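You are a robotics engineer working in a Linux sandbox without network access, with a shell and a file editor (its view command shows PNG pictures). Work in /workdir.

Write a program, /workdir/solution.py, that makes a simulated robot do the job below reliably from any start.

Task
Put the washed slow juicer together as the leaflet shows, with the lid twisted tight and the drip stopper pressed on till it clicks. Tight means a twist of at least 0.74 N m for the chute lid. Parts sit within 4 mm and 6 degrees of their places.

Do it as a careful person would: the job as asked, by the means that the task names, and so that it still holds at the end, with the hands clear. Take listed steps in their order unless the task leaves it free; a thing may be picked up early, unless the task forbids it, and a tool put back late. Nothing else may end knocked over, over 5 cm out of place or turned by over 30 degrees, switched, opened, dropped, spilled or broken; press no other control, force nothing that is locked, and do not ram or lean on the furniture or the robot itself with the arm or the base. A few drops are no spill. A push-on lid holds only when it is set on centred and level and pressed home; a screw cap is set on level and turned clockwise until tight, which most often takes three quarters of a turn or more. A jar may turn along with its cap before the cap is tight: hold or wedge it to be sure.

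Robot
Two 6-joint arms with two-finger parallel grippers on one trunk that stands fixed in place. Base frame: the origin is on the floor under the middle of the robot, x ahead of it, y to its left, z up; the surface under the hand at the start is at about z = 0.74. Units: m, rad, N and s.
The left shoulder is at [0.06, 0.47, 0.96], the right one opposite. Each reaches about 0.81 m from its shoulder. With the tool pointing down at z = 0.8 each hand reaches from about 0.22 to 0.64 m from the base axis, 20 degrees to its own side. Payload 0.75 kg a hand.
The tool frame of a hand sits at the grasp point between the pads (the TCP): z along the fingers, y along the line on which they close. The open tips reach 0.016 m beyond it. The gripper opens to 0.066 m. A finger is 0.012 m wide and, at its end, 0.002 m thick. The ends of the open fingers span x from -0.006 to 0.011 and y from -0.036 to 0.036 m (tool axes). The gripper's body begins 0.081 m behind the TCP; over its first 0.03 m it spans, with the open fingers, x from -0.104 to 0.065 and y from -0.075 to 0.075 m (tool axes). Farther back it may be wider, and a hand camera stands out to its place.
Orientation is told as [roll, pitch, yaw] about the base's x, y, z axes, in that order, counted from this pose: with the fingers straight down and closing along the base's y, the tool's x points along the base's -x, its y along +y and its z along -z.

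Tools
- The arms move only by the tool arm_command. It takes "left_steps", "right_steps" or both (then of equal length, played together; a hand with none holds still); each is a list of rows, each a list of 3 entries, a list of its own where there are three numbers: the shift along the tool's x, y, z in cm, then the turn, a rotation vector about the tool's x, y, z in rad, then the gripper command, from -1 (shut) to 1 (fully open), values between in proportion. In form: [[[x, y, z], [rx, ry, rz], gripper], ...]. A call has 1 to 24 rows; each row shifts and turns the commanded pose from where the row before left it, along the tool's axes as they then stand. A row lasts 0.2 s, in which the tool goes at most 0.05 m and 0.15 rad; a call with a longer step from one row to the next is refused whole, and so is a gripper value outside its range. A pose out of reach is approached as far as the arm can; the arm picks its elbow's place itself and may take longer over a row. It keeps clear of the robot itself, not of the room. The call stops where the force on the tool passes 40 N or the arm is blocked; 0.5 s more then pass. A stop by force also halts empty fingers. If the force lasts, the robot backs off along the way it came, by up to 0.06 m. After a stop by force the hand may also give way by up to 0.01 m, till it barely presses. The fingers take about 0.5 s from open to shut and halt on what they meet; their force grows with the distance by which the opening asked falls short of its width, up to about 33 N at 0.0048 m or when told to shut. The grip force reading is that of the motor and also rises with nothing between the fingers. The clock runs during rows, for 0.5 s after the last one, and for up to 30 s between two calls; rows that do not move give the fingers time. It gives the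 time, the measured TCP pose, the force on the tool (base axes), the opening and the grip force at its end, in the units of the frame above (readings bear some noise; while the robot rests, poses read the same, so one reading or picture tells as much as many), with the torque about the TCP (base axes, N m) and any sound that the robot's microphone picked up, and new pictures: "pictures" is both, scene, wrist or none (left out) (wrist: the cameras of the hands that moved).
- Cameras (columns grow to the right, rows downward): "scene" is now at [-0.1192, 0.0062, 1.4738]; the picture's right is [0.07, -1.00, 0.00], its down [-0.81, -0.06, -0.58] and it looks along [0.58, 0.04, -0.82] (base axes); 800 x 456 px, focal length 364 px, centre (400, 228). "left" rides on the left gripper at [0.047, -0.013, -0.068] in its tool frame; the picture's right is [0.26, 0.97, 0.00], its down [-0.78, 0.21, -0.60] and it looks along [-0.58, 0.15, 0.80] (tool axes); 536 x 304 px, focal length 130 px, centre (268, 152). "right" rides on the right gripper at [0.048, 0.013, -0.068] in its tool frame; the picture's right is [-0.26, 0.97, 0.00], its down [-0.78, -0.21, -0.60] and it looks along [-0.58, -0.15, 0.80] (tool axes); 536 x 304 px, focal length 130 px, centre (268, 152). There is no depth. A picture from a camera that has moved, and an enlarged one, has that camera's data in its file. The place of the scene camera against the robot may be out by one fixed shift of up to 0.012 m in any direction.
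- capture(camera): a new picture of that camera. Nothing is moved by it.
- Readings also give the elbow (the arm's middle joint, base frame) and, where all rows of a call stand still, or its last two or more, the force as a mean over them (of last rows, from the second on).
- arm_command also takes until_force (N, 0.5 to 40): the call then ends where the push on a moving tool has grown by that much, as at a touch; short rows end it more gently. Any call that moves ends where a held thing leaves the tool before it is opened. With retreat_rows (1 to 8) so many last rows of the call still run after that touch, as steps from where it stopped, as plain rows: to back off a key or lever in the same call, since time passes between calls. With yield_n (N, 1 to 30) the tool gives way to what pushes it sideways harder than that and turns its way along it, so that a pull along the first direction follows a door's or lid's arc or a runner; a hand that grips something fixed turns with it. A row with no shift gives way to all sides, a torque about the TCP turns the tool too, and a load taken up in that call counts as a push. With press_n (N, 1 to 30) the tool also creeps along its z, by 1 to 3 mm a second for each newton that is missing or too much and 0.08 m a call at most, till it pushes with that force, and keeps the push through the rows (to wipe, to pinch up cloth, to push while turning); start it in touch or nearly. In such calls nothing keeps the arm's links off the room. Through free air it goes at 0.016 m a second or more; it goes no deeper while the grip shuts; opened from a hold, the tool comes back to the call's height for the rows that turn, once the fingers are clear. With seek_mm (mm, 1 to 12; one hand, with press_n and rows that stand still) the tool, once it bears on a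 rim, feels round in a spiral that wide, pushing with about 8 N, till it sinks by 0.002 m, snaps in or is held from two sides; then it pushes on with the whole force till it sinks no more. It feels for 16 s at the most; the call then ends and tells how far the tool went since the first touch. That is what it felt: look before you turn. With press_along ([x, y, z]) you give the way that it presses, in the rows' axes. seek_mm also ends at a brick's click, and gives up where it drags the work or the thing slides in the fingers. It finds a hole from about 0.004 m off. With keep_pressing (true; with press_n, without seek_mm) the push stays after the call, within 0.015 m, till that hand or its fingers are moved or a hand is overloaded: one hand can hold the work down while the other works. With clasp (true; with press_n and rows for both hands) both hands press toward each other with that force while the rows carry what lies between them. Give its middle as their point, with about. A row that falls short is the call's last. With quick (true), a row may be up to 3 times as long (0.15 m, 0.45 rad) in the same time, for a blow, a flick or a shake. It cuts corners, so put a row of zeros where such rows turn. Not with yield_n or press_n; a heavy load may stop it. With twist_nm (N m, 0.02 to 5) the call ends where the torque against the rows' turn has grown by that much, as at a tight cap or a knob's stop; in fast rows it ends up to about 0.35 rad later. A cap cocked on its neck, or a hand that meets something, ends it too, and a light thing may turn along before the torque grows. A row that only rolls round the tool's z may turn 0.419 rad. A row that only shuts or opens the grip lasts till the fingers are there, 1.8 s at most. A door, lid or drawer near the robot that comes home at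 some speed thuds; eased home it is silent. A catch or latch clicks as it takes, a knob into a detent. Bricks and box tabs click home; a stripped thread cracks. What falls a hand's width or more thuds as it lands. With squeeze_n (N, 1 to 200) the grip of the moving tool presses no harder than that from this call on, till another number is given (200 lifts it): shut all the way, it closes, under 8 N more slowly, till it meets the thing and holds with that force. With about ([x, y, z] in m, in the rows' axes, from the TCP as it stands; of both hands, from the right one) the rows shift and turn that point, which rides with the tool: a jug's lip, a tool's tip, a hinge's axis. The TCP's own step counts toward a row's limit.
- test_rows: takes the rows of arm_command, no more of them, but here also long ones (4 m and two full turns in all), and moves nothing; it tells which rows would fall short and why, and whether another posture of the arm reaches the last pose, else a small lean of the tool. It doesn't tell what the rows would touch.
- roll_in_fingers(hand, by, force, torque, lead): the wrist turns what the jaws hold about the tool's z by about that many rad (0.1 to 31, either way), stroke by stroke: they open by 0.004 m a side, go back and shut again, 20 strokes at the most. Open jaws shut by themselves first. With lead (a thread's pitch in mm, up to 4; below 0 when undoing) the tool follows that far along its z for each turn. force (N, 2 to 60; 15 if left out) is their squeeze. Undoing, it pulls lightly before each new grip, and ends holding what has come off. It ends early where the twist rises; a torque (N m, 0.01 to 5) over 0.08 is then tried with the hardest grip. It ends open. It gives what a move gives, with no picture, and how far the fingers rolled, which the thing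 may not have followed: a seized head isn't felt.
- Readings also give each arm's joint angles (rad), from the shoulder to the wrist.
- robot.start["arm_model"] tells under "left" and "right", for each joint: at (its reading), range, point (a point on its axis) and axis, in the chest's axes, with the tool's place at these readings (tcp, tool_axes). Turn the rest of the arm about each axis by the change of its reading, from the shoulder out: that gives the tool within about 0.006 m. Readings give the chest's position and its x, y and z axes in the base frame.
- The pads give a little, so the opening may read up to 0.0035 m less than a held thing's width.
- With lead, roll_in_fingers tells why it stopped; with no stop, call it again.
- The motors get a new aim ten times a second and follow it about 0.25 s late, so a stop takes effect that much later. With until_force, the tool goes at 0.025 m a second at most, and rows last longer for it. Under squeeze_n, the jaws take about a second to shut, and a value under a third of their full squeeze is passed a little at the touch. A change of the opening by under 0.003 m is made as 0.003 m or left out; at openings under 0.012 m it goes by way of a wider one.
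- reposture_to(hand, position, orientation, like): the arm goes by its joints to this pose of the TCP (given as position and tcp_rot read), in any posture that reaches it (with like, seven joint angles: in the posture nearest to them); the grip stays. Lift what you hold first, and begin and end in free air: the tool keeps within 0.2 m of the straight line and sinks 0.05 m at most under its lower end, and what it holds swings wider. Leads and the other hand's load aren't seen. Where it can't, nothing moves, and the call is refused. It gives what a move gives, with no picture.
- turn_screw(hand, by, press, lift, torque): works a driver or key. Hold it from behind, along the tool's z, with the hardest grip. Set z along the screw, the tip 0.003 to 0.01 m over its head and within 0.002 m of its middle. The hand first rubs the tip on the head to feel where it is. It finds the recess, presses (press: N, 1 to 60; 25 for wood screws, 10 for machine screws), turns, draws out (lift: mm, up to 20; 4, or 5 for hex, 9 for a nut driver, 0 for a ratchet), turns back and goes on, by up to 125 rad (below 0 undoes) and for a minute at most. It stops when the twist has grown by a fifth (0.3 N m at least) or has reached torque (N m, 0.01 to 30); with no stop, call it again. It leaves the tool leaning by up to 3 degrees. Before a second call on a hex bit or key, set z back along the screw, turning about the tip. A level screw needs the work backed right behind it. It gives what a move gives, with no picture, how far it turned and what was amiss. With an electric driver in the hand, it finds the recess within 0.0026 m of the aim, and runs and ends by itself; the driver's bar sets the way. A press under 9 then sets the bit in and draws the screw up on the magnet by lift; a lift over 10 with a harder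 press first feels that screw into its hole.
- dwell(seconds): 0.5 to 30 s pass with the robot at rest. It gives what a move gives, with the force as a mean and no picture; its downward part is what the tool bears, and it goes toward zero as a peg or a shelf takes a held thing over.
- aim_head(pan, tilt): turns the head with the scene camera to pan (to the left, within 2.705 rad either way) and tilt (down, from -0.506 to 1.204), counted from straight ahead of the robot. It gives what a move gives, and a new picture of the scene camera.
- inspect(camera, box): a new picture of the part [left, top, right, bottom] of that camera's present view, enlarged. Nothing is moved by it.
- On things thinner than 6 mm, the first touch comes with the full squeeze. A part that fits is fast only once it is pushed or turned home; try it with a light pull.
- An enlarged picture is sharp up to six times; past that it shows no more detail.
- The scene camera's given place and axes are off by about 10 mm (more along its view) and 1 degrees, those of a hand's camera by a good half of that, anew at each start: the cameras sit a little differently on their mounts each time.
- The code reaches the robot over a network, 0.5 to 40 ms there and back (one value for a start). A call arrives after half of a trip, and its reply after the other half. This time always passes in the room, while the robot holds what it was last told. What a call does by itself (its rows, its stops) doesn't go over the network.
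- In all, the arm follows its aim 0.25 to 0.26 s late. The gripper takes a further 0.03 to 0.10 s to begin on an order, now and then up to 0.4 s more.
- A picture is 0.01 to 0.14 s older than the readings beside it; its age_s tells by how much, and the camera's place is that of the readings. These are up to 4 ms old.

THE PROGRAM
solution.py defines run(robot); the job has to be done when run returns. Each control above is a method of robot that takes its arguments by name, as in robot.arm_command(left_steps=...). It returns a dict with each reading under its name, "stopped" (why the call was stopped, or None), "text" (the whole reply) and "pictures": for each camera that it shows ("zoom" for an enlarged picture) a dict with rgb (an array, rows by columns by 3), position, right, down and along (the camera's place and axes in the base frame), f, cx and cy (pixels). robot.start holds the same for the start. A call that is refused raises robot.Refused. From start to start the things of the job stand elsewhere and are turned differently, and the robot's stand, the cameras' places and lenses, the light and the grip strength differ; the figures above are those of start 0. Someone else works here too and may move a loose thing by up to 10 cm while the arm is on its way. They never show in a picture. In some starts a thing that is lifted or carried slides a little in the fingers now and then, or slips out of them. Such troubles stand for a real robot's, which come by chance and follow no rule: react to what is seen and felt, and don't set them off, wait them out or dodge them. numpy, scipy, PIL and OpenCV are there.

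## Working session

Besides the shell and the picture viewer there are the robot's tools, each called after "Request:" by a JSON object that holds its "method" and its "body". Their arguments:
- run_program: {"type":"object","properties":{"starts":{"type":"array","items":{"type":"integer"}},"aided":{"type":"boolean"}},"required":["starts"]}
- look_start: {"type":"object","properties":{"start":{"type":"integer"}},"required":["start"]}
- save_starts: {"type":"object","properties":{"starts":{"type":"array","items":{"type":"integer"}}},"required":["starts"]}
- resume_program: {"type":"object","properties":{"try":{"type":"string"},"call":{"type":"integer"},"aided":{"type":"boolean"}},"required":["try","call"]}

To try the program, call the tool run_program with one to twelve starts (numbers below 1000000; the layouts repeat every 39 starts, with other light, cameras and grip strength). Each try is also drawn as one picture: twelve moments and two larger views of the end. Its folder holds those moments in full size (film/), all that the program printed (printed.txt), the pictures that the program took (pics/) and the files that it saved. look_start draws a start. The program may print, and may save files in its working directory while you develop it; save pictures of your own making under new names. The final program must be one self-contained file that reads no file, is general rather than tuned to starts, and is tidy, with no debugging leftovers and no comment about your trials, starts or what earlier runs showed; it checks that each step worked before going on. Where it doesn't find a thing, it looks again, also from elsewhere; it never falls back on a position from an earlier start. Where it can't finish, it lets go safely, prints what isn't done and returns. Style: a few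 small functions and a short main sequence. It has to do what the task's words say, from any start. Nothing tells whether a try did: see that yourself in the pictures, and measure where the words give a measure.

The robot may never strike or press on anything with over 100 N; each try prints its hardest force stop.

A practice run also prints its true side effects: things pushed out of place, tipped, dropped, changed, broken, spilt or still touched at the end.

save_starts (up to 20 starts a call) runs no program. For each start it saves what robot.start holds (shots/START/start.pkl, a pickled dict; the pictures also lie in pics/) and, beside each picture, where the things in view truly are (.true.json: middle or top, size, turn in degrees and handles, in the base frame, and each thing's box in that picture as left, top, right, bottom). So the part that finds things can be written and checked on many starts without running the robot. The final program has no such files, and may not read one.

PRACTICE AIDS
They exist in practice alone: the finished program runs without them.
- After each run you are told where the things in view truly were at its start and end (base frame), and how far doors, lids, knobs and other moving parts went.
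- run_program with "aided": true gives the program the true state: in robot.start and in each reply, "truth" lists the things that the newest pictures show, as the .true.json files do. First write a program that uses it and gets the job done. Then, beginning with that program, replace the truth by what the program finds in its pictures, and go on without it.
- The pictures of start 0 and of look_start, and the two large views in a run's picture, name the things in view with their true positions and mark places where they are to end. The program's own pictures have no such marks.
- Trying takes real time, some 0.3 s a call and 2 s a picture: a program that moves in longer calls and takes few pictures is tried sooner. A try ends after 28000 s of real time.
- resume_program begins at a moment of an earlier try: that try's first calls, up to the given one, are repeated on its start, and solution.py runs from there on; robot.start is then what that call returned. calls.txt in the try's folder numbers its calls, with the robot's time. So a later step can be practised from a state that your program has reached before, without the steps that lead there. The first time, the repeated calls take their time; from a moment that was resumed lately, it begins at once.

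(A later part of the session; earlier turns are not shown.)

```bash
cd /workdir; cat src/d_parts.py src/e_arm.py
```

```text
# ---------------------------------------------------------------- the juicer and the robot, in mm

JUICE, PULP = np.array([-70, -87.2]), np.array([70, -87.2])  # seats of the cups on the base
PEG = spoke(-129, (95, 0, 0))[:2]  # takes the stopper, on the drum's juice spout

SHAPES = {
    "base": [
        Lathe([(72, 12, 0), (72.2, 50, 0), (63.6, 121.5), (63.1, 127.3), (56.9, 127.3), (54.7, 120.3),
               (6.5, 120.3), (6.5, 155, 0), (4.1, 158), (0, 158)]),
        Block(mirrored([(x, y, z) for z in (2.5, 9.7) for x, y in
                        ((93, -123), (104, -119), (107.3, -107), (107.3, -49.6), (70.5, 54.5), (40, 77))]), 2.5),
        Block(mirrored([(x, y, z) for y in (64.2, 77.3) for x, z in ((6.8, 30), (6.8, 172), (2.9, 182))])),
        *(Lathe([(34, 12.2), (34, 18.2), (31.4, 18.2), (32.5, 12.2)], at) for at in (JUICE, PULP))],
    "drum": [
        Lathe([(8.4, 0, 0), (54.1, 0), (60.1, 78.3), (56.7, 78.3), (50.6, 4.2), (8.4, 4.2)], clear=True),
        Block(spoke(-129, box((56, 109), (-8.7, 8.7), (10.2, 18.5))), 2.5),
        Block(spoke(-51, box((56, 109), (-12.3, 12.3), (10.2, 20))), 2.5),
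        Lathe([(5.6, 21), (5.6, 31, 0), (4.7, 32.7), (0, 32.7)], PEG),
        Block(box((-12, 12), (58, 76), (12, 58)), shown=False, clear=True)],
    "pot": [Lathe([(0, 0), (29, 0), (29, 83.6), (26, 83.6), (26, 4, 0), (0, 4)])],
    "beaker": [Lathe([(0, 0), (29, 0), (29, 84.5), (26, 84.5), (26, 3.8), (0, 3.8)], clear=True)],
    "sieve": [Lathe([(0, 0), (21, 0), (23.4, 3, 0), (23.4, 14, 0), (28.9, 14), (28.9, 26), (25.9, 26), (25.9, 17),
                     (20.9, 17), (20.8, 3.7), (0, 3.7)])],
    "seal": [Lathe([(7.6, 0.2), (8.1, 0, 0), (15, 0), (15, 8.9, 0), (14, 10, 0), (7.6, 10), (7.6, 0.2, 0)])],
    "stopper": [Lathe([(0, 0), (11, 0), (10.85, 16.1, 0), (9.8, 17.7, 0), (9, 18, 0), (0, 18)])],
    "cage": [Lathe([(50, 54), (54, 54), (54, 66), (50, 66), (50, 54, 0)]),
             Lathe([(45.3, 0), (49, 0), (49, 6), (45.3, 6), (45.3, 0, 0)]),
             Lathe([(47.2, 6, 0), (52, 54, 0)], clear=True, shown=False)],
    "basket": [Lathe([(19.8, 0), (43, 0), (44.2, 9.3), (47.9, 55.6), (48.8, 67.4), (45.4, 67.4), (44.6, 55.6),
                      (41, 9.3), (40.3, 3.5), (19.8, 3.5), (19.8, 0, 0)])],
    "auger": [Lathe([(0, 52), (29.7, 52), (8.9, 52), (8.9, 73.8), (6.9, 76), (0, 76)]),
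              Lathe([(0, 0), (30, 0), (36, 10), (28, 49), (0, 49)], clear=True, shown=False)],
    "lid": [Lathe([(22.2, 12, 0), (61.5, 12, 0), (61.5, 0, 0), (64.8, 0), (64.8, 14.8), (25.4, 16), (25.5, 75),
                   (22.2, 75), (22.2, 12, 0)])],
    "hopper": [Lathe([(17.1, 0), (20, 0, 0), (21, 14, 0), (28, 14, 0), (52, 34), (52, 46), (48.8, 46), (48.8, 35.5),
                      (28, 16, 0), (17.1, 15), (17.1, 0, 0)])],
    "pusher": [Lathe([(0, 0), (14.8, 0), (14.8, 50, 0), (24, 50), (24, 54), (12.9, 54), (14.9, 87.8), (12, 92),
                      (0, 92)])],
}

COLOURS = {  # in the order of the search, large parts first
    "base": (200, 180, 152), "lid": (55, 50, 47), "basket": (82, 70, 53), "hopper": (210, 192, 163),
    "drum": (100, 93, 87), "cage": (123, 108, 98), "pot": (56, 42, 33), "auger": (103, 73, 54), "pusher": (63, 57, 54),
    "sieve": (175, 110, 66), "beaker": (162, 138, 115), "seal": (190, 80, 58), "stopper": (98, 148, 82)}

FINGER_TIP = [(x, y, 16) for x in (-1, 8.9) for y in (0, 1.7)] + [(x, y, -30) for x in (-17.5, 18) for y in (4.5, 22)]
FINGER_ROOT = [(x, y, z) for x, z, ys in ((-17, -29, (5, 21)), (17.5, -29, (5, 21)), (32, -45, (7, 29)),
                                          (33, -56, (7, 32)), (27, -82, (7, 34)), (-27, -82, (7, 34)),
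                                          (-28, -60, (7, 32))) for y in ys]


def finger_shape(side):
    return [Block(np.array(FINGER_TIP) * [1, side, 1]), Block(np.array(FINGER_ROOT) * [1, side, 1], shown=False)]


def hand_shape(side):
    """Rail, wrist and the housing on the back of the hand, then the small camera."""
    return [Block(box(*spans), shown=False) for spans in (
        ((-32, 32), (-75, 75), (-110, -81)), ((-27, 27), (-27, 27), (-220, -110)),
        ((-110, -27), (-23, 23), (-145, -95)), ((38, 65), (-27 * side, -2 * side), (-88, -64)))]


LINK_SHAPES = ([Block(box((-35, 35), (-35, 35), (0, 10)) + box((-35, 100), (-45, 45), (260, 340)), shown=False)],
               [Block(box((-40, 40), (-40, 40), (-30, 320)), shown=False)])
TRUNK = [Block(box((-100, 170), (-600, 600), (740, 830)), shown=False),
         *(Lathe([(115, 830), (115, 860), (80, 870), (80, 1010), (0, 1010)], (60, y), shown=False) for y in (470, -470))]
# ---------------------------------------------------------------- the arms

ELBOW, FOREARM, HAND = np.array([0.05955, 0, 0.3]), 0.3, 0.1998
REACH = 0.597  # of the wrist from the shoulder
LOWEST = np.array([-2.9, -1.7, 0.1, -2.95, 0.25, -2.95])  # joint angles that plans keep within
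HIGHEST = np.array([2.9, 1.17, 2.75, 2.95, 2.1, 2.95])
SLACK = np.array([5.2, 11, 7.5, 1.5, 1.5, 3.5]) * 1e-3  # how far friction holds each joint behind its aim
MISREAD = np.r_[np.array([1, 0.8, 1.2, 1.6, 2.2, 2.2]) * DEG, 0.01, 0.01, 0.004]  # joints, then the shoulder's place
WANDER = np.array([0.15, 0.25, 0.3, 0.5, 0.5, 0.5]) * DEG  # the share of it that changes with the posture
STIFFNESS = np.array([170, 210, 205, 30, 82, 18])  # of the joints, in N m a radian
DOWN = np.diag([-1.0, 1, -1, 1])
OPEN = 66 * MM


class Trouble(Exception):
    """A step did not go as planned."""


class Stopped(Trouble):
    """The robot ended a move early."""


class Arm:
    """One arm. Its joints read a little wrong; by how much is learnt from what the cameras see."""

    def __init__(self, robot, name, side):
        self.robot, self.name, self.side = robot, name, side
        self.shoulder = np.array([0.06, 0.47 * side, 0.96])
        self.error = np.zeros(15)
        self.doubt = np.diag(np.r_[WANDER, MISREAD] ** 2)
        self.upper, self.fore = (Frame(shape=shape) for shape in LINK_SHAPES)
        self.hand = Frame(shape=hand_shape(side))
        self.fingers = [Frame(parent=self.hand, shape=finger_shape(s)) for s in (1, -1)]
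        self.bodies = [self.upper, self.fore, self.hand, *self.fingers]
        self.lead, self.opening, self.q, self.held, self.hold = np.zeros(6), OPEN, None, None, None
        self.heard = ""
        self.read(robot.start)
        self.camera = Frame(inv(self.reading) @ camera_pose(robot.start["pictures"][name]), self.hand)

    def links(self, q, error=None):
        """Poses of upper arm, forearm and tool at these joint readings."""
        error = self.error if error is None else error
        q = np.moveaxis(q + error[:6] + error[6:12], -1, 0)
        upper = pose(self.shoulder + error[12:]) @ spin(Z, q[0]) @ spin(Y, q[1])
        fore = upper @ pose(ELBOW) @ spin(Y, q[2])
        return upper, fore, fore @ pose(FOREARM * UP) @ spin(Z, q[3]) @ spin(Y, q[4]) @ spin(Z, q[5]) @ pose(HAND * UP)

    def wrist(self, T):
        return T[..., :3, 3] - HAND * T[..., :3, 2] - self.shoulder - self.error[12:]

    def joints(self, T, error=None):
        """Joint readings that put the tool at these poses, or as near as it gets."""
        error = self.error if error is None else error
        x, y, z = np.moveaxis(self.wrist(T) + self.error[12:] - error[12:], -1, 0)
        upper, crook = np.linalg.norm(ELBOW), math.atan2(ELBOW[0], ELBOW[2])
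        bend = np.arccos(np.clip((x * x + y * y + z * z - upper ** 2 - FOREARM ** 2) / (2 * upper * FOREARM), -1, 1))
        pitch = np.arctan2(np.hypot(x, y), z) - np.arctan2(FOREARM * np.sin(bend), upper + FOREARM * np.cos(bend))
        M = spin(Y, -pitch - bend) @ spin(Z, -np.arctan2(y, x)) @ T
        q = [np.arctan2(y, x), pitch - crook, bend + crook, np.arctan2(M[..., 1, 2], M[..., 0, 2]),
             np.arccos(np.clip(M[..., 2, 2], -1, 1)), np.arctan2(M[..., 2, 1], -M[..., 2, 0])]
        return np.stack(q, -1) - error[:6] - error[6:12]

    def strain(self, T):
        """How awkward these tool poses are; infinite where the arm cannot take them."""
        q, spare = self.joints(T), REACH - np.linalg.norm(self.wrist(T), axis=-1)
        margin = np.minimum(q - LOWEST, HIGHEST - q).min(-1)
        cost = 3 * np.maximum(1 - spare / 0.02, 0) ** 2 + 3 * np.maximum(1 - margin / 0.25, 0) ** 2
        return np.where((spare > 0) & (margin > 0), cost + 0.15 * (q[..., [3, 5]] ** 2).sum(-1), np.inf)

    def read(self, reply):
        rotation = Rotation.from_euler("xyz", reply[self.name + "_tcp_rot"]).as_matrix()
        self.reading = pose(reply[self.name + "_position"], rotation) @ DOWN
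        self.width, self.reply = reply[self.name + "_grip_width"], reply
        self.heard += reply["text"].partition("heard:")[2]
        q = self.joints(self.reading, np.zeros(15))
        keep = 1 if self.q is None else math.exp(-np.linalg.norm(q - self.q) / 1.5)
        fade = np.r_[np.full(6, keep), np.ones(9)]
        self.q, self.error = q, self.error * fade
        self.doubt = self.doubt * np.outer(fade, fade) + np.diag(np.r_[(1 - keep ** 2) * WANDER ** 2, np.zeros(9)])
        self.pose_bodies()

    def pose_bodies(self):
        self.upper.local, self.fore.local, self.hand.local = self.links(self.q)
        for finger, side in zip(self.fingers, (1, -1)):
            finger.local = pose((0, side * self.width / 2, 0))

    def sensitivity(self):
        """How the tool's pose, in its own axes, depends on each of the errors."""
        back = inv(self.links(self.q)[2])
        return np.array([untwist(back @ self.links(self.q, self.error + d)[2]) for d in np.eye(15) * 1e-4]).T * 1e4

    def hand_doubt(self):
        H = self.sensitivity()
        return H @ self.doubt @ H.T + spread(0.4, 0.15)

    def learn(self, doubt_left):
        """The hand's frame has been fitted to pictures: take that into the errors."""
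        H, before = self.sensitivity(), self.hand_doubt()
        seen = self.hand.local
        gain = self.doubt @ H.T @ np.linalg.inv(before)
        self.error = self.error + gain @ untwist(inv(self.links(self.q)[2]) @ seen)
        self.doubt = self.doubt - gain @ (before - doubt_left) @ gain.T
        self.error[:6] += wrap(self.joints(seen) - self.q)
        self.pose_bodies()

    def command(self, aims, **options):
        """Send the rows that lead from each aim (joint readings) to the next."""
        grip = float(np.clip(2 * self.opening / OPEN - 1, -1, 1))
        poses, rows = self.links(np.array(aims), np.zeros(15))[2], []
        for A, B in zip(poses, poses[1:]):
            count = 1 + int((np.linalg.norm(untwist(inv(A) @ B).reshape(2, 3), axis=1) / [0.049, 0.148]).max())
            for k in range(count):
                step = untwist(inv(between(A, B, k / count)) @ between(A, B, (k + 1) / count)).round(7)
                rows.append([(100 * step[:3]).tolist(), step[3:].tolist(), grip])
        for first in range(0, len(rows), 24):
            self.read(self.robot.arm_command(**{self.name + "_steps": rows[first:first + 24]}, **options))
            if self.reply["stopped"]:
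                self.lead = np.zeros(6)
                raise Stopped(f"the {self.name} arm was stopped: {self.reply['stopped']}")
        self.lead = aims[-1] - self.q

    def relax(self):
        self.command([self.q + self.lead, self.q])

    def set_opening(self, opening, **options):
        self.opening = opening
        self.command([self.q + self.lead] * 3, **options)

    def give(self, q):
        """How far beyond these readings the joints are aimed for each newton that the fingertips push down."""
        tips = (self.links(q[..., None, :] + 1e-4 * np.eye(7, 6))[2] @ [0.004, 0, 0.016, 1])[..., 2]
        return (tips[..., 6:] - tips[..., :6]) * 1e4 / STIFFNESS

    def bear_down(self, q, newtons):
        aim = q + newtons * self.give(q)
        self.command([*np.linspace(self.q + self.lead, aim, 6), aim])

    def follow(self, way, pace=1.0, touching=False, push=0, **options):
        """Move through joint readings, each aim leading its joint by what friction holds it back."""
        way = np.concatenate([[self.q], *(np.linspace(a, b, 2 + int(np.abs(b - a).max() / 0.03))[1:]
                                          for a, b in zip([self.q, *way], way))])
        poses = self.links(way)[2]
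        moves = np.array([untwist(inv(A) @ B) for A, B in zip(poses, poses[1:])]).reshape(-1, 2, 3)
        effort = np.c_[np.linalg.norm(moves, axis=2) / [0.042, 0.13], np.abs(np.diff(way, axis=0)) / 0.2].max(1)
        effort = np.r_[0, np.cumsum(effort / pace + 1e-9)]
        calls = math.ceil(effort[-1] / 21)
        count = math.ceil(effort[-1] / calls + min(effort[-1], 2))
        speed = np.minimum(3, np.minimum(np.arange(count, 0, -1), np.arange(count) + 1))
        for call in range(calls):
            marks = (call + np.r_[0, np.cumsum(speed)] / speed.sum()) * effort[-1] / calls
            stops = np.array([np.interp(marks, effort, joint) for joint in way.T]).T
            leads = SLACK * np.clip(np.diff(stops, axis=0) / 2e-4, -1, 1)
            self.command([self.q + self.lead, *(stops[1:] + leads + push * self.give(stops[1:]))], **options)
            if not touching:
                expected = np.where(np.abs(leads[-1]) == SLACK, leads[-1], self.lead.clip(-SLACK, SLACK))
                self.lead += (expected - self.lead) * min(0.3 + 0.05 * effort[-1] * pace, 0.8)

    def weights(self):
        """What counts in a miss of the tool: the foot of a held part, and sideways more than up or down."""
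        foot = self.held.local[:3, 3] if self.held else np.zeros(3)
        shift = np.diag([1, 1, 0.6]) @ self.hand.T[:3, :3] @ np.c_[np.eye(3), np.cross(np.eye(3), foot).T]
        return np.r_[shift, 0.04 * np.eye(6)[3:]]

    def miss(self, target):
        return np.linalg.norm(self.weights() @ untwist(inv(self.hand.T) @ target))

    def trim(self, target, within, tries=4, **options):
        """Correct a small miss. The big joints move in jerks, so they are used only where it pays."""
        for _ in range(tries):
            if self.miss(target) < within:
                break
            J, d = self.weights() @ self.sensitivity()[:, :6], self.weights() @ untwist(inv(self.hand.T) @ target)
            choices = []
            for big in itertools.product((0, 1), repeat=3):
                step = np.linalg.lstsq(J * [*big, 1, 1, 1], d, rcond=None)[0]
                choices.append((np.sum((J @ step - d) ** 2) + sum(big) * 0.8 * MM ** 2, step))
            self.follow([self.q + min(choices, key=lambda choice: choice[0])[1]], 0.5, **options)
        return self.miss(target) < within

    def glide(self, *targets, pace=0.5, **options):
        """Move the tool in straight lines through poses."""
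        way = self.joints(np.array([between(A, B, share) for A, B in zip((self.hand.T, *targets), targets)
                                    for share in np.linspace(0, 1, 5)[1:]]))
        if np.abs(np.diff([self.q, *way], axis=0)).max() > 0.6:
            raise Trouble(f"the {self.name} arm has no straight way there")
        self.follow(way, pace, **options)
```

```bash
cd /workdir; cat src/f_plan.py src/g_find.py
```

```text
# ---------------------------------------------------------------- planning grasps and ways

# A grip closes on a width at a height of the part, this far (depth) beyond the TCP and this far (low) towards the
# fingers' lower edge. With a radius it pinches the wall. Soft parts are held gently.
Grip = collections.namedtuple("Grip", "height width depth leans radius slope cost low soft", defaults=[0] * 5)
Hold = collections.namedtuple("Hold", "grip pose away cost")
Plan = collections.namedtuple("Plan", "cost arm hold take put drop")
LOW, HIGH, ANY = range(10, 56, 6), range(30, 76, 5), range(10, 89, 6)
CUP = [Grip(64, 58, 3, ANY), Grip(76, 3, 8, range(5, 36, 6), 27.5, cost=5)]
GRIPS = {
    "pot": CUP,
    "beaker": CUP,
    "sieve": [Grip(22, 58, 11, LOW)],
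    "drum": [Grip(67, 3.4, 5, LOW, 57.5, 4.4)],
    "seal": [Grip(6.5, 30, 12.5, range(6, 50, 2), low=2, soft=True)],
    "stopper": [Grip(12, 22, 10.5, ANY, soft=True)],
    "cage": [Grip(61.5, 4, 11, LOW, 52)],
    "basket": [Grip(62.5, 3.4, 11, LOW, 46.7, 4.4)],
    "auger": [Grip(67, 17.8, 8, range(15, 81, 5))],
    "lid": [Grip(55, 51, 2, HIGH)],
    "hopper": [Grip(41.5, 3.2, 11, HIGH, 50.4)],
    "pusher": [Grip(80, 29, 6, range(30, 91, 5))],
}
FINGERTIPS = [Grip(0, 0, 16, LOW, low=4.5)]
CHUTE_FOOT = [Grip(16 + 5.9 * math.sin(a * DEG) + 11 * math.cos(a * DEG), 51, 5, [a]) for a in range(15, 61, 5)]

# The steps of the leaflet. A part's place is on another part, at a seat. On the way down the hand halts to look and
# correct: so high, so far back, to within so much. Where the fingers don't fit beside it, a part may slide the last bit.
# Flipped, the hand has its camera on top, from where it sees the shaft through the seal.
Place = collections.namedtuple("Place", "on seat halts slide spare flips", defaults=(0, 2.5, (0, 1)))
PLACES = {
    "pot": Place("base", (*PULP, 12.2), [(24, 0, 5), (10, 0, 1.8)]),
    "beaker": Place("base", (*JUICE, 12.2), [(24, 0, 5), (10, 0, 1.8)]),
    "sieve": Place("beaker", (0, 0, 70.5), [(32, 0, 5), (18, 0, 2)]),
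    "drum": Place("base", (0, 0, 121.3), [(75, 0, 3), (45, 0, 2), (12, 0, 1.5)]),
    "seal": Place("base", (0, 0, 125.5), [(88, 25, 6), (56, 6, 4), (36, 0, 0.8)], 55, 1.2, [1]),
    "stopper": Place("drum", (*PEG, 25), [(28, 0, 4), (11.5, 0, 1)]),
    "cage": Place("drum", (0, 0, 4.2), [(88, 0, 4), (45, 0, 2)], 28),
    "basket": Place("drum", (0, 0, 4.2), [(88, 0, 3), (45, 0, 1.8)], 28),
    "auger": Place("base", (0, 0, 134.5), [(78, 0, 4), (29, 0, 1.3)], 20),
    "lid": Place("drum", (0, 0, 67), [(36, 0, 5), (17, 0, 1.3)]),
    "hopper": Place("lid", (0, 0, 62), [(32, 0, 5), (18, 0, 1.3)]),
    "pusher": Place("hopper", (0, 0, -35), [(92, 22, 6), (56, 0, 1.8)], 20),
}
ON_TABLE = Place(None, None, [(30, 0, 15)])
PAD = 3  # the middle of the pads, in mm along the tool's x
STANDOFF = 60 * MM
ROOMY = 25 * MM
ROUND = spin(Z, np.arange(0, 360, 12) * DEG)


class Room:
    """What stands in an arm's way, as a cloud of points. Farther out than edge, nothing is known."""

    def __init__(self, arm, bodies, edge):
        self.arm, self.edge = arm, edge
        self.points = np.concatenate([apply(body.T, piece.surface((3 if body.name in SHAPES else 15) * MM))
                                      for body in bodies for piece in body.shape])
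        self.tree = cKDTree(self.points)

    def gap_of(self, block, T, floor=TABLE):
        near = self.points[self.tree.query_ball_point(apply(T, block.middle), block.size + ROOMY)]
        corners = apply(T, block.corners)
        return min(block.distance(apply(inv(T), near)).min(initial=ROOMY),
                   corners[:, 2].min() - floor, self.edge - corners[:, 0].max())

    def gap(self, T, opening, load=None):
        """The least room round the hand at a tool pose; what is far from the tips counts as larger."""
        arm = self.arm
        gaps = [self.gap_of(block, T) - 5 * MM for block in arm.hand.shape]
        gaps.append(self.gap_of(arm.fore.shape[0], arm.links(arm.joints(T))[1]) - 5 * MM)
        for finger, side in zip(arm.fingers, (1, -1)):
            at = T @ pose((0, side * opening / 2, 0))
            gaps += [self.gap_of(finger.shape[0], at, floor=0), self.gap_of(finger.shape[1], at) - MM]
        if load:
            gaps.append(self.gap_of(hull_of(load.name), T @ load.local))
        return min(gaps)


@functools.cache
def hull_of(name):
    points = np.concatenate([piece.surface(3 * MM) for piece in SHAPES[name]])
    directions = np.concatenate([ring(1, z, 1) for z in (-3, -0.2, 0.2, 3)])
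    return Block(points[np.unique((points @ directions.T).argmax(0))] / MM)


def wide(grip):
    """The opening on the way to a part."""
    return min(OPEN, (grip.width + 20) * MM)


def loose(grip):
    """The opening that lets a part go."""
    return min(OPEN, (grip.width + (3 if grip.soft else 8)) * MM)


def backed_off(T, hold, by=STANDOFF):
    return T @ pose(by * hold.away)


def holds(grips, headings=(0,), flips=(0, 1)):
    """The tool poses that these grips allow, in the part's own frame."""
    for grip in grips:
        for heading, side, lean, flip in itertools.product(headings, (1, -1) if grip.radius else (0,), grip.leans, flips):
            T = (spin(Z, heading * DEG) @ pose((0, side * grip.radius * MM, grip.height * MM))
                 @ spin(X, -side * grip.slope * DEG) @ spin(Y, -lean * DEG) @ DOWN @ spin(Z, flip * np.pi)
                 @ pose((-(PAD + grip.low * (1 - 2 * flip)) * MM, 0, -grip.depth * MM)))
            yield Hold(grip, T, T[2, :3] if grip.radius else -UP, grip.cost + flip / 2 + lean / (15 if grip.radius else 30))


def crowding(gap):
    return 6 * max(1 - gap / 0.015, 0) ** 2 if gap > 2 * MM else np.inf


def taking(room, hold, T):
    return crowding(min(room.gap(backed_off(T, hold, by), wide(hold.grip)) for by in (0, 0.02, STANDOFF))), 0


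def halted(T, height, back=0, *_):
    """The tool's pose at a halt: so many mm above its end, and so many back towards the wrist."""
    return T + np.pad((height * UP - back * unit(T[..., :3, 2] * [1, 1, 0]))[..., None] * MM,
                      [(0, 0)] * (T.ndim - 2) + [(0, 1), (3, 0)])


def putting(room, hold, T, place):
    """The cost of setting a part down with the tool at T, and the height in mm from which it must slide home."""
    drop, opening = 0, loose(hold.grip)
    while (gap := room.gap(halted(T, drop), opening)) < place.spare * MM:
        drop += max(1, place.spare - gap / MM)
        if drop > place.slide:
            return np.inf, 0
    gaps = [gap, room.gap(backed_off(halted(T, drop), hold, 0.02), opening)]
    gaps += [room.gap(halted(T, *halt), opening) for halt in place.halts if halt[0] > drop]
    return crowding(min(gaps) + 8 * MM * (place.slide > 0 and min(gaps) > MM)) + drop / 3, drop


def cheapest(poses, strains, judge, most=np.inf):
    best = (np.inf, None, 0)
    for k in np.argsort(strains):
        if strains[k] >= min(best[0] - 0.3, strains.min() + most):
            break
        cost, drop = judge(poses[k])
        if strains[k] + cost < best[0]:
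            best = (strains[k] + cost, poses[k], drop)
    return best


def plan_move(rooms, name, here, there, place):
    """The best way to take a part from here to there in one grasp, or None."""
    turns, headings = (ROUND[:1], range(0, 360, 12)) if name == "drum" else (ROUND, [0])
    options = []
    for room, hold in itertools.product(rooms, holds(GRIPS[name], headings, place.flips)):
        takes, puts, strain = here @ turns @ hold.pose, there @ turns @ hold.pose, room.arm.strain
        at_put = strain(np.array([backed_off(puts, hold), *(halted(puts, *halt) for halt in place.halts)])).max(0)
        at_take = strain(np.array([takes, halted(takes, 40), backed_off(takes, hold)])).max(0)
        options.append((hold.cost + at_take.min() + at_put.min(), room, hold, takes, at_take, puts, at_put))
    best = Plan(np.inf, *[None] * 5)
    for bound, room, hold, takes, at_take, puts, at_put in sorted(options, key=lambda option: option[0]):
        if bound >= best.cost - 0.3:
            break
        put_cost, put, drop = cheapest(puts, at_put, lambda T: putting(room, hold, T, place), best.cost - bound)
        if hold.cost + put_cost + at_take.min() < best.cost:
            take_cost, take, _ = cheapest(takes, at_take, lambda T: taking(room, hold, T))
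            if hold.cost + put_cost + take_cost < best.cost:
                best = Plan(hold.cost + put_cost + take_cost, room.arm, hold, take, put, drop)
    return best if best.arm else None


def plan_touch(rooms, grips, point, sweep=(0,)):
    """The best arm and hold to work at a point, with the tool's poses while it turns there through a sweep."""
    best = Plan(np.inf, *[None] * 5)
    for room, hold in itertools.product(rooms, holds(grips)):
        strokes = pose(point) @ ROUND[:, None] @ spin(Z, np.array(sweep)) @ hold.pose
        strains = room.arm.strain(np.array([strokes, backed_off(strokes, hold, 0.04)])).max((0, 2)) + hold.cost
        strains[np.ptp(room.arm.joints(strokes), axis=1).max(1) > 2.5] = np.inf
        if strains.min() < best.cost:
            opening = wide(hold.grip) if hold.grip.width else 0
            cost, stroke, _ = cheapest(strokes, strains, lambda poses: (
                crowding(min(room.gap(T, opening) for T in poses[::2]) + 2 * MM), 0))
            if cost < best.cost:
                best = Plan(cost, room.arm, hold, stroke, None, 0)
    if not best.arm:
        raise Trouble("neither hand gets there")
    return best


def raised(arm, q, by):
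    """The same tool pose higher up, drawn in as far as the reach asks."""
    T = shifted(arm.links(q)[2], by * UP)
    wrist = arm.wrist(T)
    excess = np.linalg.norm(wrist[:2]) - math.sqrt(max(REACH ** 2 - wrist[2] ** 2, 0.01))
    return arm.joints(shifted(T, -max(excess, 0) * unit(wrist * [1, 1, 0]))).clip(LOWEST, HIGHEST) if by else q


def plan_way(room, goal):
    """Joint readings that lead the hand, and what it holds, clear of everything to a goal."""
    arm = room.arm
    ends = arm.links(np.array([arm.q, goal]))[2]
    opening = max(arm.width, 0 if arm.held else arm.opening)
    at_ends = np.array([room.gap(T, opening, arm.held) for T in ends])

    @functools.cache
    def clear(a, b, care):
        for T in RANDOM.permutation(arm.links(np.linspace(a, b, 3 + int(np.abs(np.subtract(a, b)).sum() / 0.1)))[2]):
            away = np.linalg.norm((ends - T)[:, :3, 3], axis=1)
            if room.gap(T, opening, arm.held) < min(0.018 * care, *(at_ends - 1.5 * MM / care + 0.1 * care * away)):
                return False
        return True

    up, down = ([raised(arm, q, by) for by in (0, 0.03, 0.07, 0.12, 0.2, 0.3)] for q in (arm.q, goal))
    ways = [(up[:a + 1], down[b::-1]) for a, b in sorted(itertools.product(range(6), repeat=2), key=sum)]
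    detours = [(a + [(raised(arm, (a[-1] + b[0]) / 2, 0.1) + RANDOM.normal(0, 0.4, 6)).clip(LOWEST, HIGHEST)], b)
               for a, b in ways * 2]
    for care, tries in ((1, ways), (0.5, ways), (0.5, detours), (0.25, ways + detours)):
        for a, b in tries:
            way = [tuple(q) for q in a + b]
            if all(clear(a, b, care) for a, b in zip(way, way[1:])):
                return np.array(way[1:])
    raise Trouble(f"the {arm.name} arm finds no free way")
# ---------------------------------------------------------------- finding parts

WORKTOP = np.array([(0.18, -0.68), (0.79, 0.68)])
# How far a part may be from where it is thought to be: in mm along its axes, and in degrees about them.
STANDING, FALLEN = ((3, 3, 0), (0, 0, 3)), ((5, 5, 5), (9, 9, 0))
HELD, SLID = ((0.7,) * 3, (1.5,) * 3), ((5,) * 3, (10,) * 3)
SEATED, CAUGHT = ((2, 2, 3), (2, 2, 2)), ((2, 2, 3), (8, 8, 2))


def shows(shares, part):
    """Whether enough of a part's edges were found. Those of clear parts are faint."""
    return shares[part] > (0.42 if part.name in ("beaker", "drum") else 0.55)


def bounds(part):
    return apply(part.T, hull_of(part.name).corners)


def loosely(part, mm, degrees):
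    """A covariance for a part's pose. Only the drum and the base have a heading that matters."""
    heading = degrees[2] if part.name in ("drum", "base") else 0
    return spread(np.array(mm), np.array([*degrees[:2], heading]))


def grid(low, high, step):
    x, y = (np.linspace(a, b, 2 * math.ceil((b - a) / step) + 1)[1::2] for a, b in zip(low, high))
    return np.array(box(x, y, [0]))


def fallen(name):
    """The poses in which a part can lie on the table, other than upright."""
    profile = np.concatenate([piece.rz for piece in SHAPES[name] if isinstance(piece, Lathe) and not piece.at.any()])
    hull = ConvexHull(np.r_[profile, profile * [-1, 1]])
    for ends, (r, z, height) in zip(hull.points[hull.simplices], hull.equations):
        if r > -1e-6 and z > -0.99 and np.linalg.norm(ends[0] - ends[1]) > 0.3 * np.ptp(profile[:, 1]):
            rest = pose(-height * UP) @ spin(Y, math.acos(-z))
            yield from spin(Z, np.arange(0, 360, 15 if z < 0.99 else 360) * DEG) @ rest


def likeness(view, part, within):
    """How well edges and colour bear out that a part is where it is thought to be: 0 to 1."""
    points, tangents = view.outline(part)
    if len(points) < 12:
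        return 0
    found = np.sum(view.misses(view.project(points), view.normals(points, tangents))[1] < within)
    whole = len(view.outline(part, alone=True)[0])
    uv = view.project(np.r_[points, apply(part.T, part.shape[0].surface(4 * MM))])
    u, v = uv[view.inside(uv)].astype(int).T
    tint = np.log((np.median(view.rgb[v, u], 0) + 5) / np.add(COLOURS[part.name], 5))
    return found / (0.6 * len(points) + 0.4 * whole) / (1 + (tint.std() / 0.17) ** 4 + (tint.mean() / 0.7) ** 4)


def has_gone(view, part):
    """Whether the view shows the place of a part, but not the part."""
    points, tangents = view.outline(part)
    return len(points) > 15 and np.mean(view.misses(view.project(points), view.normals(points, tangents))[1] < 2) < 0.45


def candidates(view, shape, poses, offsets):
    """Slide a shape from each pose by each offset. Returns the poses where most of its edges are met, best first."""
    found = []
    for T in poses:
        points, tangents = view.outline(Frame(T, shape=shape), step=9, alone=True)
        if len(points) > 8:
            every = 1 + len(points) // 90
            points, tangents = points[::every], tangents[::every]
            misses = view.misses(view.project(points + offsets[:, None]), view.normals(points, tangents))
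            score = agreement(*misses[1:], 4).mean(1)
            found.append((score.max(), shifted(T, offsets[score.argmax()])))
    return [T for _, T in sorted(found, key=lambda entry: -entry[0])]


def perches(view, part, seat):
    """The poses, level or aslant, in which a part best matches a view as caught above its seat."""
    middle, top = pose(hull_of(part.name).middle[2] * UP), PLACES[part.name].halts[-1][0]
    tilts = [twist(np.r_[0, 0, 0, axis]) for lean in (0.01, 0.25, 0.5, 0.75, 1) for axis in ring(lean, 0, 1)]
    poses = [shifted(seat @ middle @ tilt @ inv(middle), top / 2 * MM * UP) for tilt in tilts[11:]]
    offsets = np.array(box((-2, 0, 2), (-2, 0, 2), np.arange(-top / 2, top / 2, 1.5))) * MM
    return candidates(view, part.shape, poses, offsets)[:3]


def clashes(part, others):
    middle = apply(part.T, [hull_of(part.name).middle])
    return any(hull_of(other.name).distance(apply(inv(other.T), middle))[0] < 0 for other in others)


def search(view, name, area, rests, others):
    """The part as it best matches a view in an area of the table, clear of the others; and how well."""
    distance = np.linalg.norm(view.camera.p - np.r_[area.mean(0), TABLE])
    tile, keyed, best = 0.13 * distance, name in ("base", "drum"), (0, None)
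    poses = [shifted(rest, middle + TABLE * UP) for middle, rest in itertools.product(grid(*area, tile), rests)]
    offsets = grid([-tile / 2] * 2, [tile / 2] * 2, 4 * distance / view.f)
    for T in candidates(view, SHAPES[name][:1] if keyed else SHAPES[name], poses, offsets)[:12]:
        part = Frame(T, shape=SHAPES[name], name=name)
        if clashes(part, others):
            continue
        if keyed:
            turned = [Frame(P, shape=part.shape, name=name) for P in T @ spin(Z, np.arange(0, 360, 10) * DEG)]
            part = max(turned, key=lambda guess: likeness(view, guess, 5))
        fit([(view, [part])], {part: loosely(part, *(STANDING if lean_of(T) < DEG else FALLEN))}, search=False)
        best = max(best, (likeness(view, part, 2), part), key=lambda entry: entry[0])
        if best[0] > 0.88:
            break
    return best
```

```bash
cd /workdir; cat src/h_eyes.py src/i_work.py
```

```text
# ---------------------------------------------------------------- the scene

class Scene:
    """The robot, its cameras, and what is known about the parts."""

    def __init__(self, robot):
        self.robot = robot
        self.arms = [Arm(robot, "left", 1), Arm(robot, "right", -1)]
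        self.trunk = Frame(shape=TRUNK)
        self.head = Frame()
        self.lenses = dict(robot.start["pictures"])
        self.parts = {}
        self.lost = {}  # parts that have gone from where they were last seen

    def bodies(self):
        return [self.trunk, *self.parts.values(), *(body for arm in self.arms for body in arm.bodies)]

    def rooms(self, part):
        """What is in each arm's way when it handles this part."""
        others = [self.trunk, *(other for other in self.parts.values() if other is not part)]
        return [Room(arm, others, max(part.p[0], self.parts["base"].p[0] + 0.03) + 0.11) for arm in self.arms]

    def seat(self, name):
        under = self.parts[PLACES[name].on].T
        return pose(apply(under, np.array(PLACES[name].seat) * MM)) @ spin(Z, yaw_of(under))

    def view(self, arm, points=None, most=6):
        """A picture of the head camera, or of an arm's, enlarged to take in these points."""
        name, camera = (arm.name, arm.camera) if arm else ("scene", self.head)
        lens = self.lenses[name]
        size = np.array(lens["rgb"].shape[1::-1])
        low, high, columns = np.zeros(2), size, (0, None)
        if points is not None:
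            x = apply(inv(camera.T), points)
            uv = (lens["f"] * x[:, :2] / np.maximum(x[:, 2:], 0.01) + size / 2).clip(0, size)
            half = size / 2 * np.clip((np.ptp(uv, axis=0) / size).max() * 1.1 + 0.04, 1 / most, 1)
            middle = ((uv.min(0) + uv.max(0)) / 2).clip(half, size - half)
            low, high = middle - half, middle + half
            if not arm:
                left, right = (np.sort(uv[:, 0])[[0, -1]] - low[0]) * size[0] / (2 * half[0])
                columns = max(int(left) - 90, 0), int(right) + 90
        reply = self.robot.inspect(camera=name, box=[*low.tolist(), *high.tolist()])
        blockers = [body for body in self.bodies() if not arm or body not in arm.bodies[:3]]
        return View(reply["pictures"]["zoom"], camera, blockers, columns)

    def overview(self):
        """The whole table, in two enlarged pictures of the head camera side by side."""
        height, width = self.lenses["scene"]["rgb"].shape[:2]
        halves = [self.robot.inspect(camera="scene", box=[u, height / 4, u + width / 2, 3 * height / 4])["pictures"]["zoom"]
                  for u in (0, width / 2)]
        return View(dict(halves[0], rgb=np.hstack([half["rgb"] for half in halves])), self.head, self.bodies())

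    def near(self, view, point, radius):
        return [part for part in self.parts.values()
                if np.linalg.norm((part.p - point)[:2]) < radius and view.inside(view.project(bounds(part))).any()]

    def look(self, arm, part=None, doubts=(), seat=None):
        """Fit the hand's pose, and a part's, to new pictures; the part is allowed each doubt in turn until it is seen.
        Returns the share of each body's edges that was found, or nothing."""
        points = [apply(arm.hand.T, np.array(box((0,), (-1, 1), (0, 1))) * [0, arm.width / 2, 0.016])]
        if part:
            points += [apply(T, hull_of(part.name).corners) for T in (part.T, seat) if T is not None]
        wrist, head = self.view(arm, np.concatenate(points) if part else None, 3), self.view(None, np.concatenate(points))
        sights = [(wrist, self.near(wrist, arm.hand.p, 0.2 if part else 0.45)),
                  (head, self.near(head, arm.hand.p, 0.15) * bool(part) + arm.fingers)]
        for free in [{part: loosely(part, *doubt)} for doubt in doubts] or [{}]:
            before = {frame: frame.local for frame in free}
            shares, left = fit(sights, {arm.hand: arm.hand_doubt(), **free})
            if any(shows(shares, body) for body in ([part] if part else list(shares))):
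                arm.learn(left[:6, :6])
                return shares
            for frame, local in before.items():
                frame.local = local
            arm.pose_bodies()
        return None

    def see(self, part, doubt):
        """Fit a part, with the drum if that sits on it, to a close picture of the head camera. Says whether it is seen."""
        free = {part: loosely(part, *doubt)}
        if (drum := self.parts.get("drum")) and drum.parent is part:
            free[drum] = loosely(drum, (0.7, 0.7, 0.4), (0.7, 0.7, 2))
        before = {frame: frame.local for frame in free}
        view = self.view(None, np.concatenate([bounds(body) for body in free]))
        seen = shows(fit([(view, list(free))], free)[0], part)
        for frame in () if seen else free:
            frame.local = before[frame]
        return seen

    def lose(self, part):
        part.attach(None)
        self.lost[part.name] = self.parts.pop(part.name)

    def find(self, view, name, area=WORKTOP, down=False):
        """Search a view for a part that stands on the table, or has fallen down there."""
        others = [part for part in self.parts.values() if not part.parent]
        view.blockers = [body for body in view.blockers if body.name not in SHAPES] + others
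        score, found = search(view, name, area, list(fallen(name)) if down else [np.eye(4)], others)
        if score < (0.55 if down else 0.45):
            return False
        part = self.lost.get(name, found)
        last, part.local = part.local, found.local
        if view.camera is self.head and not self.see(part, FALLEN if down else STANDING):
            part.local = last
            return False
        self.parts[name] = part
        self.lost.pop(name, None)
        return True

    def find_all(self):
        """The first search. The surest finds are taken first, so that no part is mistaken for another."""
        view = self.overview()
        guesses = {name: search(view, name, WORKTOP, [np.eye(4)], []) for name in SHAPES}
        for name, (score, part) in sorted(guesses.items(), key=lambda guess: -guess[1][0]):
            if score < 0.7 or clashes(part, self.parts.values()):
                score, part = search(view, name, WORKTOP, [np.eye(4)], self.parts.values())
            if score > 0.45:
                self.parts[name] = part
                view.blockers.append(part)

    def calibrate_head(self):
        """The parts stand upright on the table: that tells how the head camera truly sits."""
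        views = {part: self.view(None, bounds(part)) for part in self.parts.values()}
        for part, view in views.items():
            fit([(view, [part])], {part: loosely(part, (3, 3, 0), (0, 0, 3))})
        free = {part: loosely(part, (40, 40, 0), (0, 0, 3)) for part in views}
        for _ in range(3):
            shares = fit([(view, [part]) for part, view in views.items()], {self.head: spread(8, 1), **free}, search=False)[0]
        self.parts = {name: part for name, part in self.parts.items() if shows(shares, part)}

    def calibrate_mount(self, arm):
        """The fingers tell how the camera truly sits on the hand."""
        corners = np.concatenate([apply(finger.T, finger.shape[0].corners) for finger in arm.fingers])
        view = self.view(arm, corners[np.argsort(corners @ -arm.hand.T[:3, 2])[:8]], 2)
        fit([(view, arm.fingers)], {arm.camera: spread(5, 0.5)})

    def travel(self, arm, target):
        others = [body for body in self.bodies() if body not in (*arm.bodies, arm.held)]
        room = Room(arm, others, max(0.56, target[0, 3], arm.hand.p[0], (arm.held or arm.hand).p[0]) + 0.12)
        arm.follow(plan_way(room, arm.joints(target)))

    def parking(self, arm):
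        return pose((0.27, 0.56 * arm.side, 1.1)) @ spin(Z, 0.4 * arm.side) @ DOWN

    def park(self, arm):
        if arm.miss(self.parking(arm)) > 0.05:
            self.travel(arm, self.parking(arm))
# ---------------------------------------------------------------- moving one part

GENTLE = 6  # N, the squeeze for rubber


def misfit(part, seat):
    """How far a part is from a seat: sideways and upward in mm, and turned in degrees."""
    off = inv(seat) @ part.T
    turned = np.linalg.norm(untwist(off)[3:]) if part.name == "drum" else lean_of(off)
    return np.array([np.linalg.norm(off[:2, 3]) / MM, off[2, 3] / MM, turned / DEG])


def is_seated(scene, part):
    return (np.abs(misfit(part, scene.seat(part.name))) < [4.5, 4, 5]).all()


def look_in_hand(scene, arm, doubt=HELD, seat=None):
    shares = scene.look(arm, arm.held, (doubt, SLID), seat)
    if not shares:
        raise Trouble(f"the {arm.held.name} is not seen in the fingers")
    return shares


def sight(scene, arm, part):
    """Look at a part that the hand is near. Returns how far the two were off from what was thought."""
    standing = abs(part.p[2] - TABLE) < MM and lean_of(part.T) < DEG
    before = inv(part.T) @ arm.hand.T
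    if not scene.look(arm, part, [((5, 5, 0.3), (0, 0, 2))] if standing else [SEATED, CAUGHT]):
        scene.lose(part)
        raise Trouble(f"the {part.name} is not where it was")
    return arm.miss(part.T @ before)


def reach_for(scene, plan, part, goal):
    """Bring the fingers to a tool pose at a part, looking on the way. Returns that pose as it was last seen."""
    arm, arm.hold, goal = plan.arm, plan.hold, inv(part.T) @ goal
    scene.travel(arm, backed_off(part.T @ goal, plan.hold, STANDOFF if plan.put is not None else 0.04))
    surprise = sight(scene, arm, part)
    if sight(scene, arm, part) > 4 * MM:
        raise Trouble(f"the {part.name} does not keep still")
    for by in (0.03, 0.015):
        if surprise > 2.5 * MM:
            arm.glide(backed_off(part.T @ goal, plan.hold, by))
            surprise = sight(scene, arm, part)
    goal = part.T @ goal
    arm.glide(backed_off(goal, plan.hold, 0.8 * arm.miss(goal)), goal)
    arm.trim(goal, (1 if plan.hold.grip.soft else 1.5) * MM, touching=True)
    return goal


def grasp(arm, part):
    grip = arm.hold.grip
    arm.set_opening(0, squeeze_n=GENTLE if grip.soft else 200)
    if not max(grip.width - 9, 0.8) * MM < arm.width < (grip.width + 6) * MM:
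        raise Trouble(f"the fingers missed the {part.name}")


def pick_up(scene, part, plan):
    arm = plan.arm
    arm.opening = wide(plan.hold.grip)
    reach_for(scene, plan, part, plan.take)
    grasp(arm, part)
    part.attach(arm.hand)
    arm.held = part
    arm.glide(halted(arm.hand.T, 40))
    look_in_hand(scene, arm, ((2,) * 3, (4,) * 3))


def aim(plan, seat, *halt):
    """The tool pose that holds the part, as it now sits in the fingers, at a halt over a seat."""
    part = plan.arm.held
    heading = 0 if part.name == "drum" else yaw_of(inv(seat) @ plan.put @ part.local)
    return halted(seat @ spin(Z, heading) @ inv(part.local), *halt)


def line_up(scene, plan, seat, height, back, within):
    """Look and correct at a halt, until the held part is over its seat."""
    arm, base = plan.arm, scene.parts["base"]
    for _ in range(5):
        if look_in_hand(scene, arm, seat=seat).get(base, 1) < 0.3 and np.linalg.norm((seat[:3, 3] - base.p)[:2]) < 0.12:
            raise Trouble("the base is not where it was")
        target = aim(plan, seat, height, back)
        off = apply(target, arm.held.local[:3, 3]) - arm.held.p
        if np.linalg.norm(off * [1, 1, 0.3]) < within * MM:
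            return
        if arm.miss(target) > 4 * MM:
            arm.glide(target)
        arm.trim(target, 0.7 * within * MM, touching=True)


def lower(scene, plan, seat, place):
    """Bring the held part down onto its seat, or as near as the fingers get. If it catches, start again."""
    arm = plan.arm
    halts = [(max(height, plan.drop), back, within) for height, back, within in place.halts]
    scene.travel(arm, aim(plan, seat, *halts[0]))
    line_up(scene, plan, seat, *halts[0])
    for halt in halts[1:]:
        arm.glide(aim(plan, seat, *halt), pace=0.3)
        line_up(scene, plan, seat, *halt)
    if halts[-1][0] == plan.drop:
        return
    for _ in range(3):
        for height in np.linspace(halts[-1][0], plan.drop, 3)[1:]:
            arm.glide(aim(plan, seat, height), pace=0.2, touching=True)
            arm.trim(aim(plan, seat, height), 1.3 * MM, touching=True)
        look_in_hand(scene, arm, ((1,) * 3, (2,) * 3))
        if (misfit(arm.held, seat) < [4.5, plan.drop + 4, 7]).all():
            return
        arm.glide(aim(plan, seat, *halts[-1]), pace=0.3)
        line_up(scene, plan, seat, *halts[-1])
    raise Trouble(f"the {arm.held.name} does not go down onto its seat")


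def let_go(arm):
    """Open the fingers and draw them back."""
    arm.relax()
    if arm.held:
        arm.held.attach(None)
    arm.set_opening(min(OPEN, max(loose(arm.hold.grip), arm.width + 4 * MM)))
    hold, arm.held, arm.hold = arm.hold, None, None
    arm.glide(backed_off(arm.hand.T, hold, 0.055))


def find_on_seat(scene, part, seat, arm=None):
    """Look for a part on its seat or caught above it: with the head camera, and with an arm's if one is there."""
    def is_at(T, doubt):
        part.local = T
        return scene.look(arm, part, [doubt]) if arm else scene.see(part, doubt)

    last = part.local
    if is_at(seat, SEATED):
        return True
    view = scene.view(arm, np.r_[bounds(part), bounds(part) + 0.05 * UP], 3 if arm else 6)
    if any(is_at(T, CAUGHT) for T in perches(view, part, seat)):
        return True
    part.local = last
    return False


def set_down(scene, plan, seat, place):
    """Put the held part on a seat, and see where it has come to rest."""
    part = plan.arm.held
    lower(scene, plan, seat, place)
    let_go(plan.arm)
    if not find_on_seat(scene, part, seat, plan.arm):
        scene.lose(part)


def free_spots(scene, part):
    """A few places on the table, handy for both arms, with room for a part."""
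    taken = cKDTree(np.concatenate([apply(other.T, hull_of(other.name).surface(0.01))[:, :2]
                                    for other in scene.parts.values() if other is not part]))
    spots = grid((0.26, -0.5), (0.56, 0.5), 0.03)
    spare = taken.query(spots[:, :2])[0] - hull_of(part.name).size
    costs = np.linalg.norm(np.abs(spots) - (0.36, 0.15, 0), axis=1) - 4 * np.minimum(spare, 0.05)
    costs[spare < 0.012] = np.inf
    for _ in range(5):
        if np.isfinite(costs.min()):
            spot = spots[costs.argmin()]
            costs[np.linalg.norm(spots - spot, axis=1) < 0.12] = np.inf
            yield pose(spot + TABLE * UP) @ spin(Z, yaw_of(scene.parts["base"].T))


def plan_part(scene, part):
    """A move to the part's seat; failing that, to a spot from where it can be taken better."""
    rooms, seat, place = scene.rooms(part), scene.seat(part.name), PLACES[part.name]
    if plan := plan_move(rooms, part.name, part.T, seat, place):
        return plan, seat, place
    for spot in free_spots(scene, part):
        if (plan := plan_move(rooms, part.name, part.T, spot, ON_TABLE)) and plan_move(rooms, part.name, spot, seat, place):
            return plan, spot, ON_TABLE
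    for spot in free_spots(scene, part) if lean_of(part.T) > 20 * DEG else ():
        lying = pose(spot[:3, 3]) @ spin(Y, -lean_of(part.T))
        lying[2, 3] += TABLE - apply(lying, hull_of(part.name).corners)[:, 2].min()
        if plan := plan_move(rooms, part.name, part.T, lying, ON_TABLE):
            return plan, lying, ON_TABLE
    raise Trouble(f"no grasp takes the {part.name} to its place")


def move(scene, part):
    plan, seat, place = plan_part(scene, part)
    pick_up(scene, part, plan)
    set_down(scene, plan, seat, place)


def put_aside(scene, arm):
    """Stand the held part on a free spot of the table."""
    part = arm.held
    scene.look(arm, part, [HELD, SLID])
    hold, room = arm.hold._replace(pose=inv(part.local)), scene.rooms(part)[scene.arms.index(arm)]
    arm.glide(arm.links(raised(arm, arm.q, 0.06))[2])
    for spot in free_spots(scene, part):
        puts = spot @ ROUND[:1 if part.name == "drum" else None] @ hold.pose
        put = cheapest(puts, np.maximum(arm.strain(puts), arm.strain(backed_off(puts, hold))),
                       lambda T: putting(room, hold, T, ON_TABLE))[1]
        if put is not None:
            scene.travel(arm, halted(put, 30))
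            scene.look(arm, part, [HELD, SLID])
            arm.glide(halted(put, -1), pace=0.2, touching=True)
            return let_go(arm)
    raise Trouble(f"there is no room to put the {part.name} down")
```

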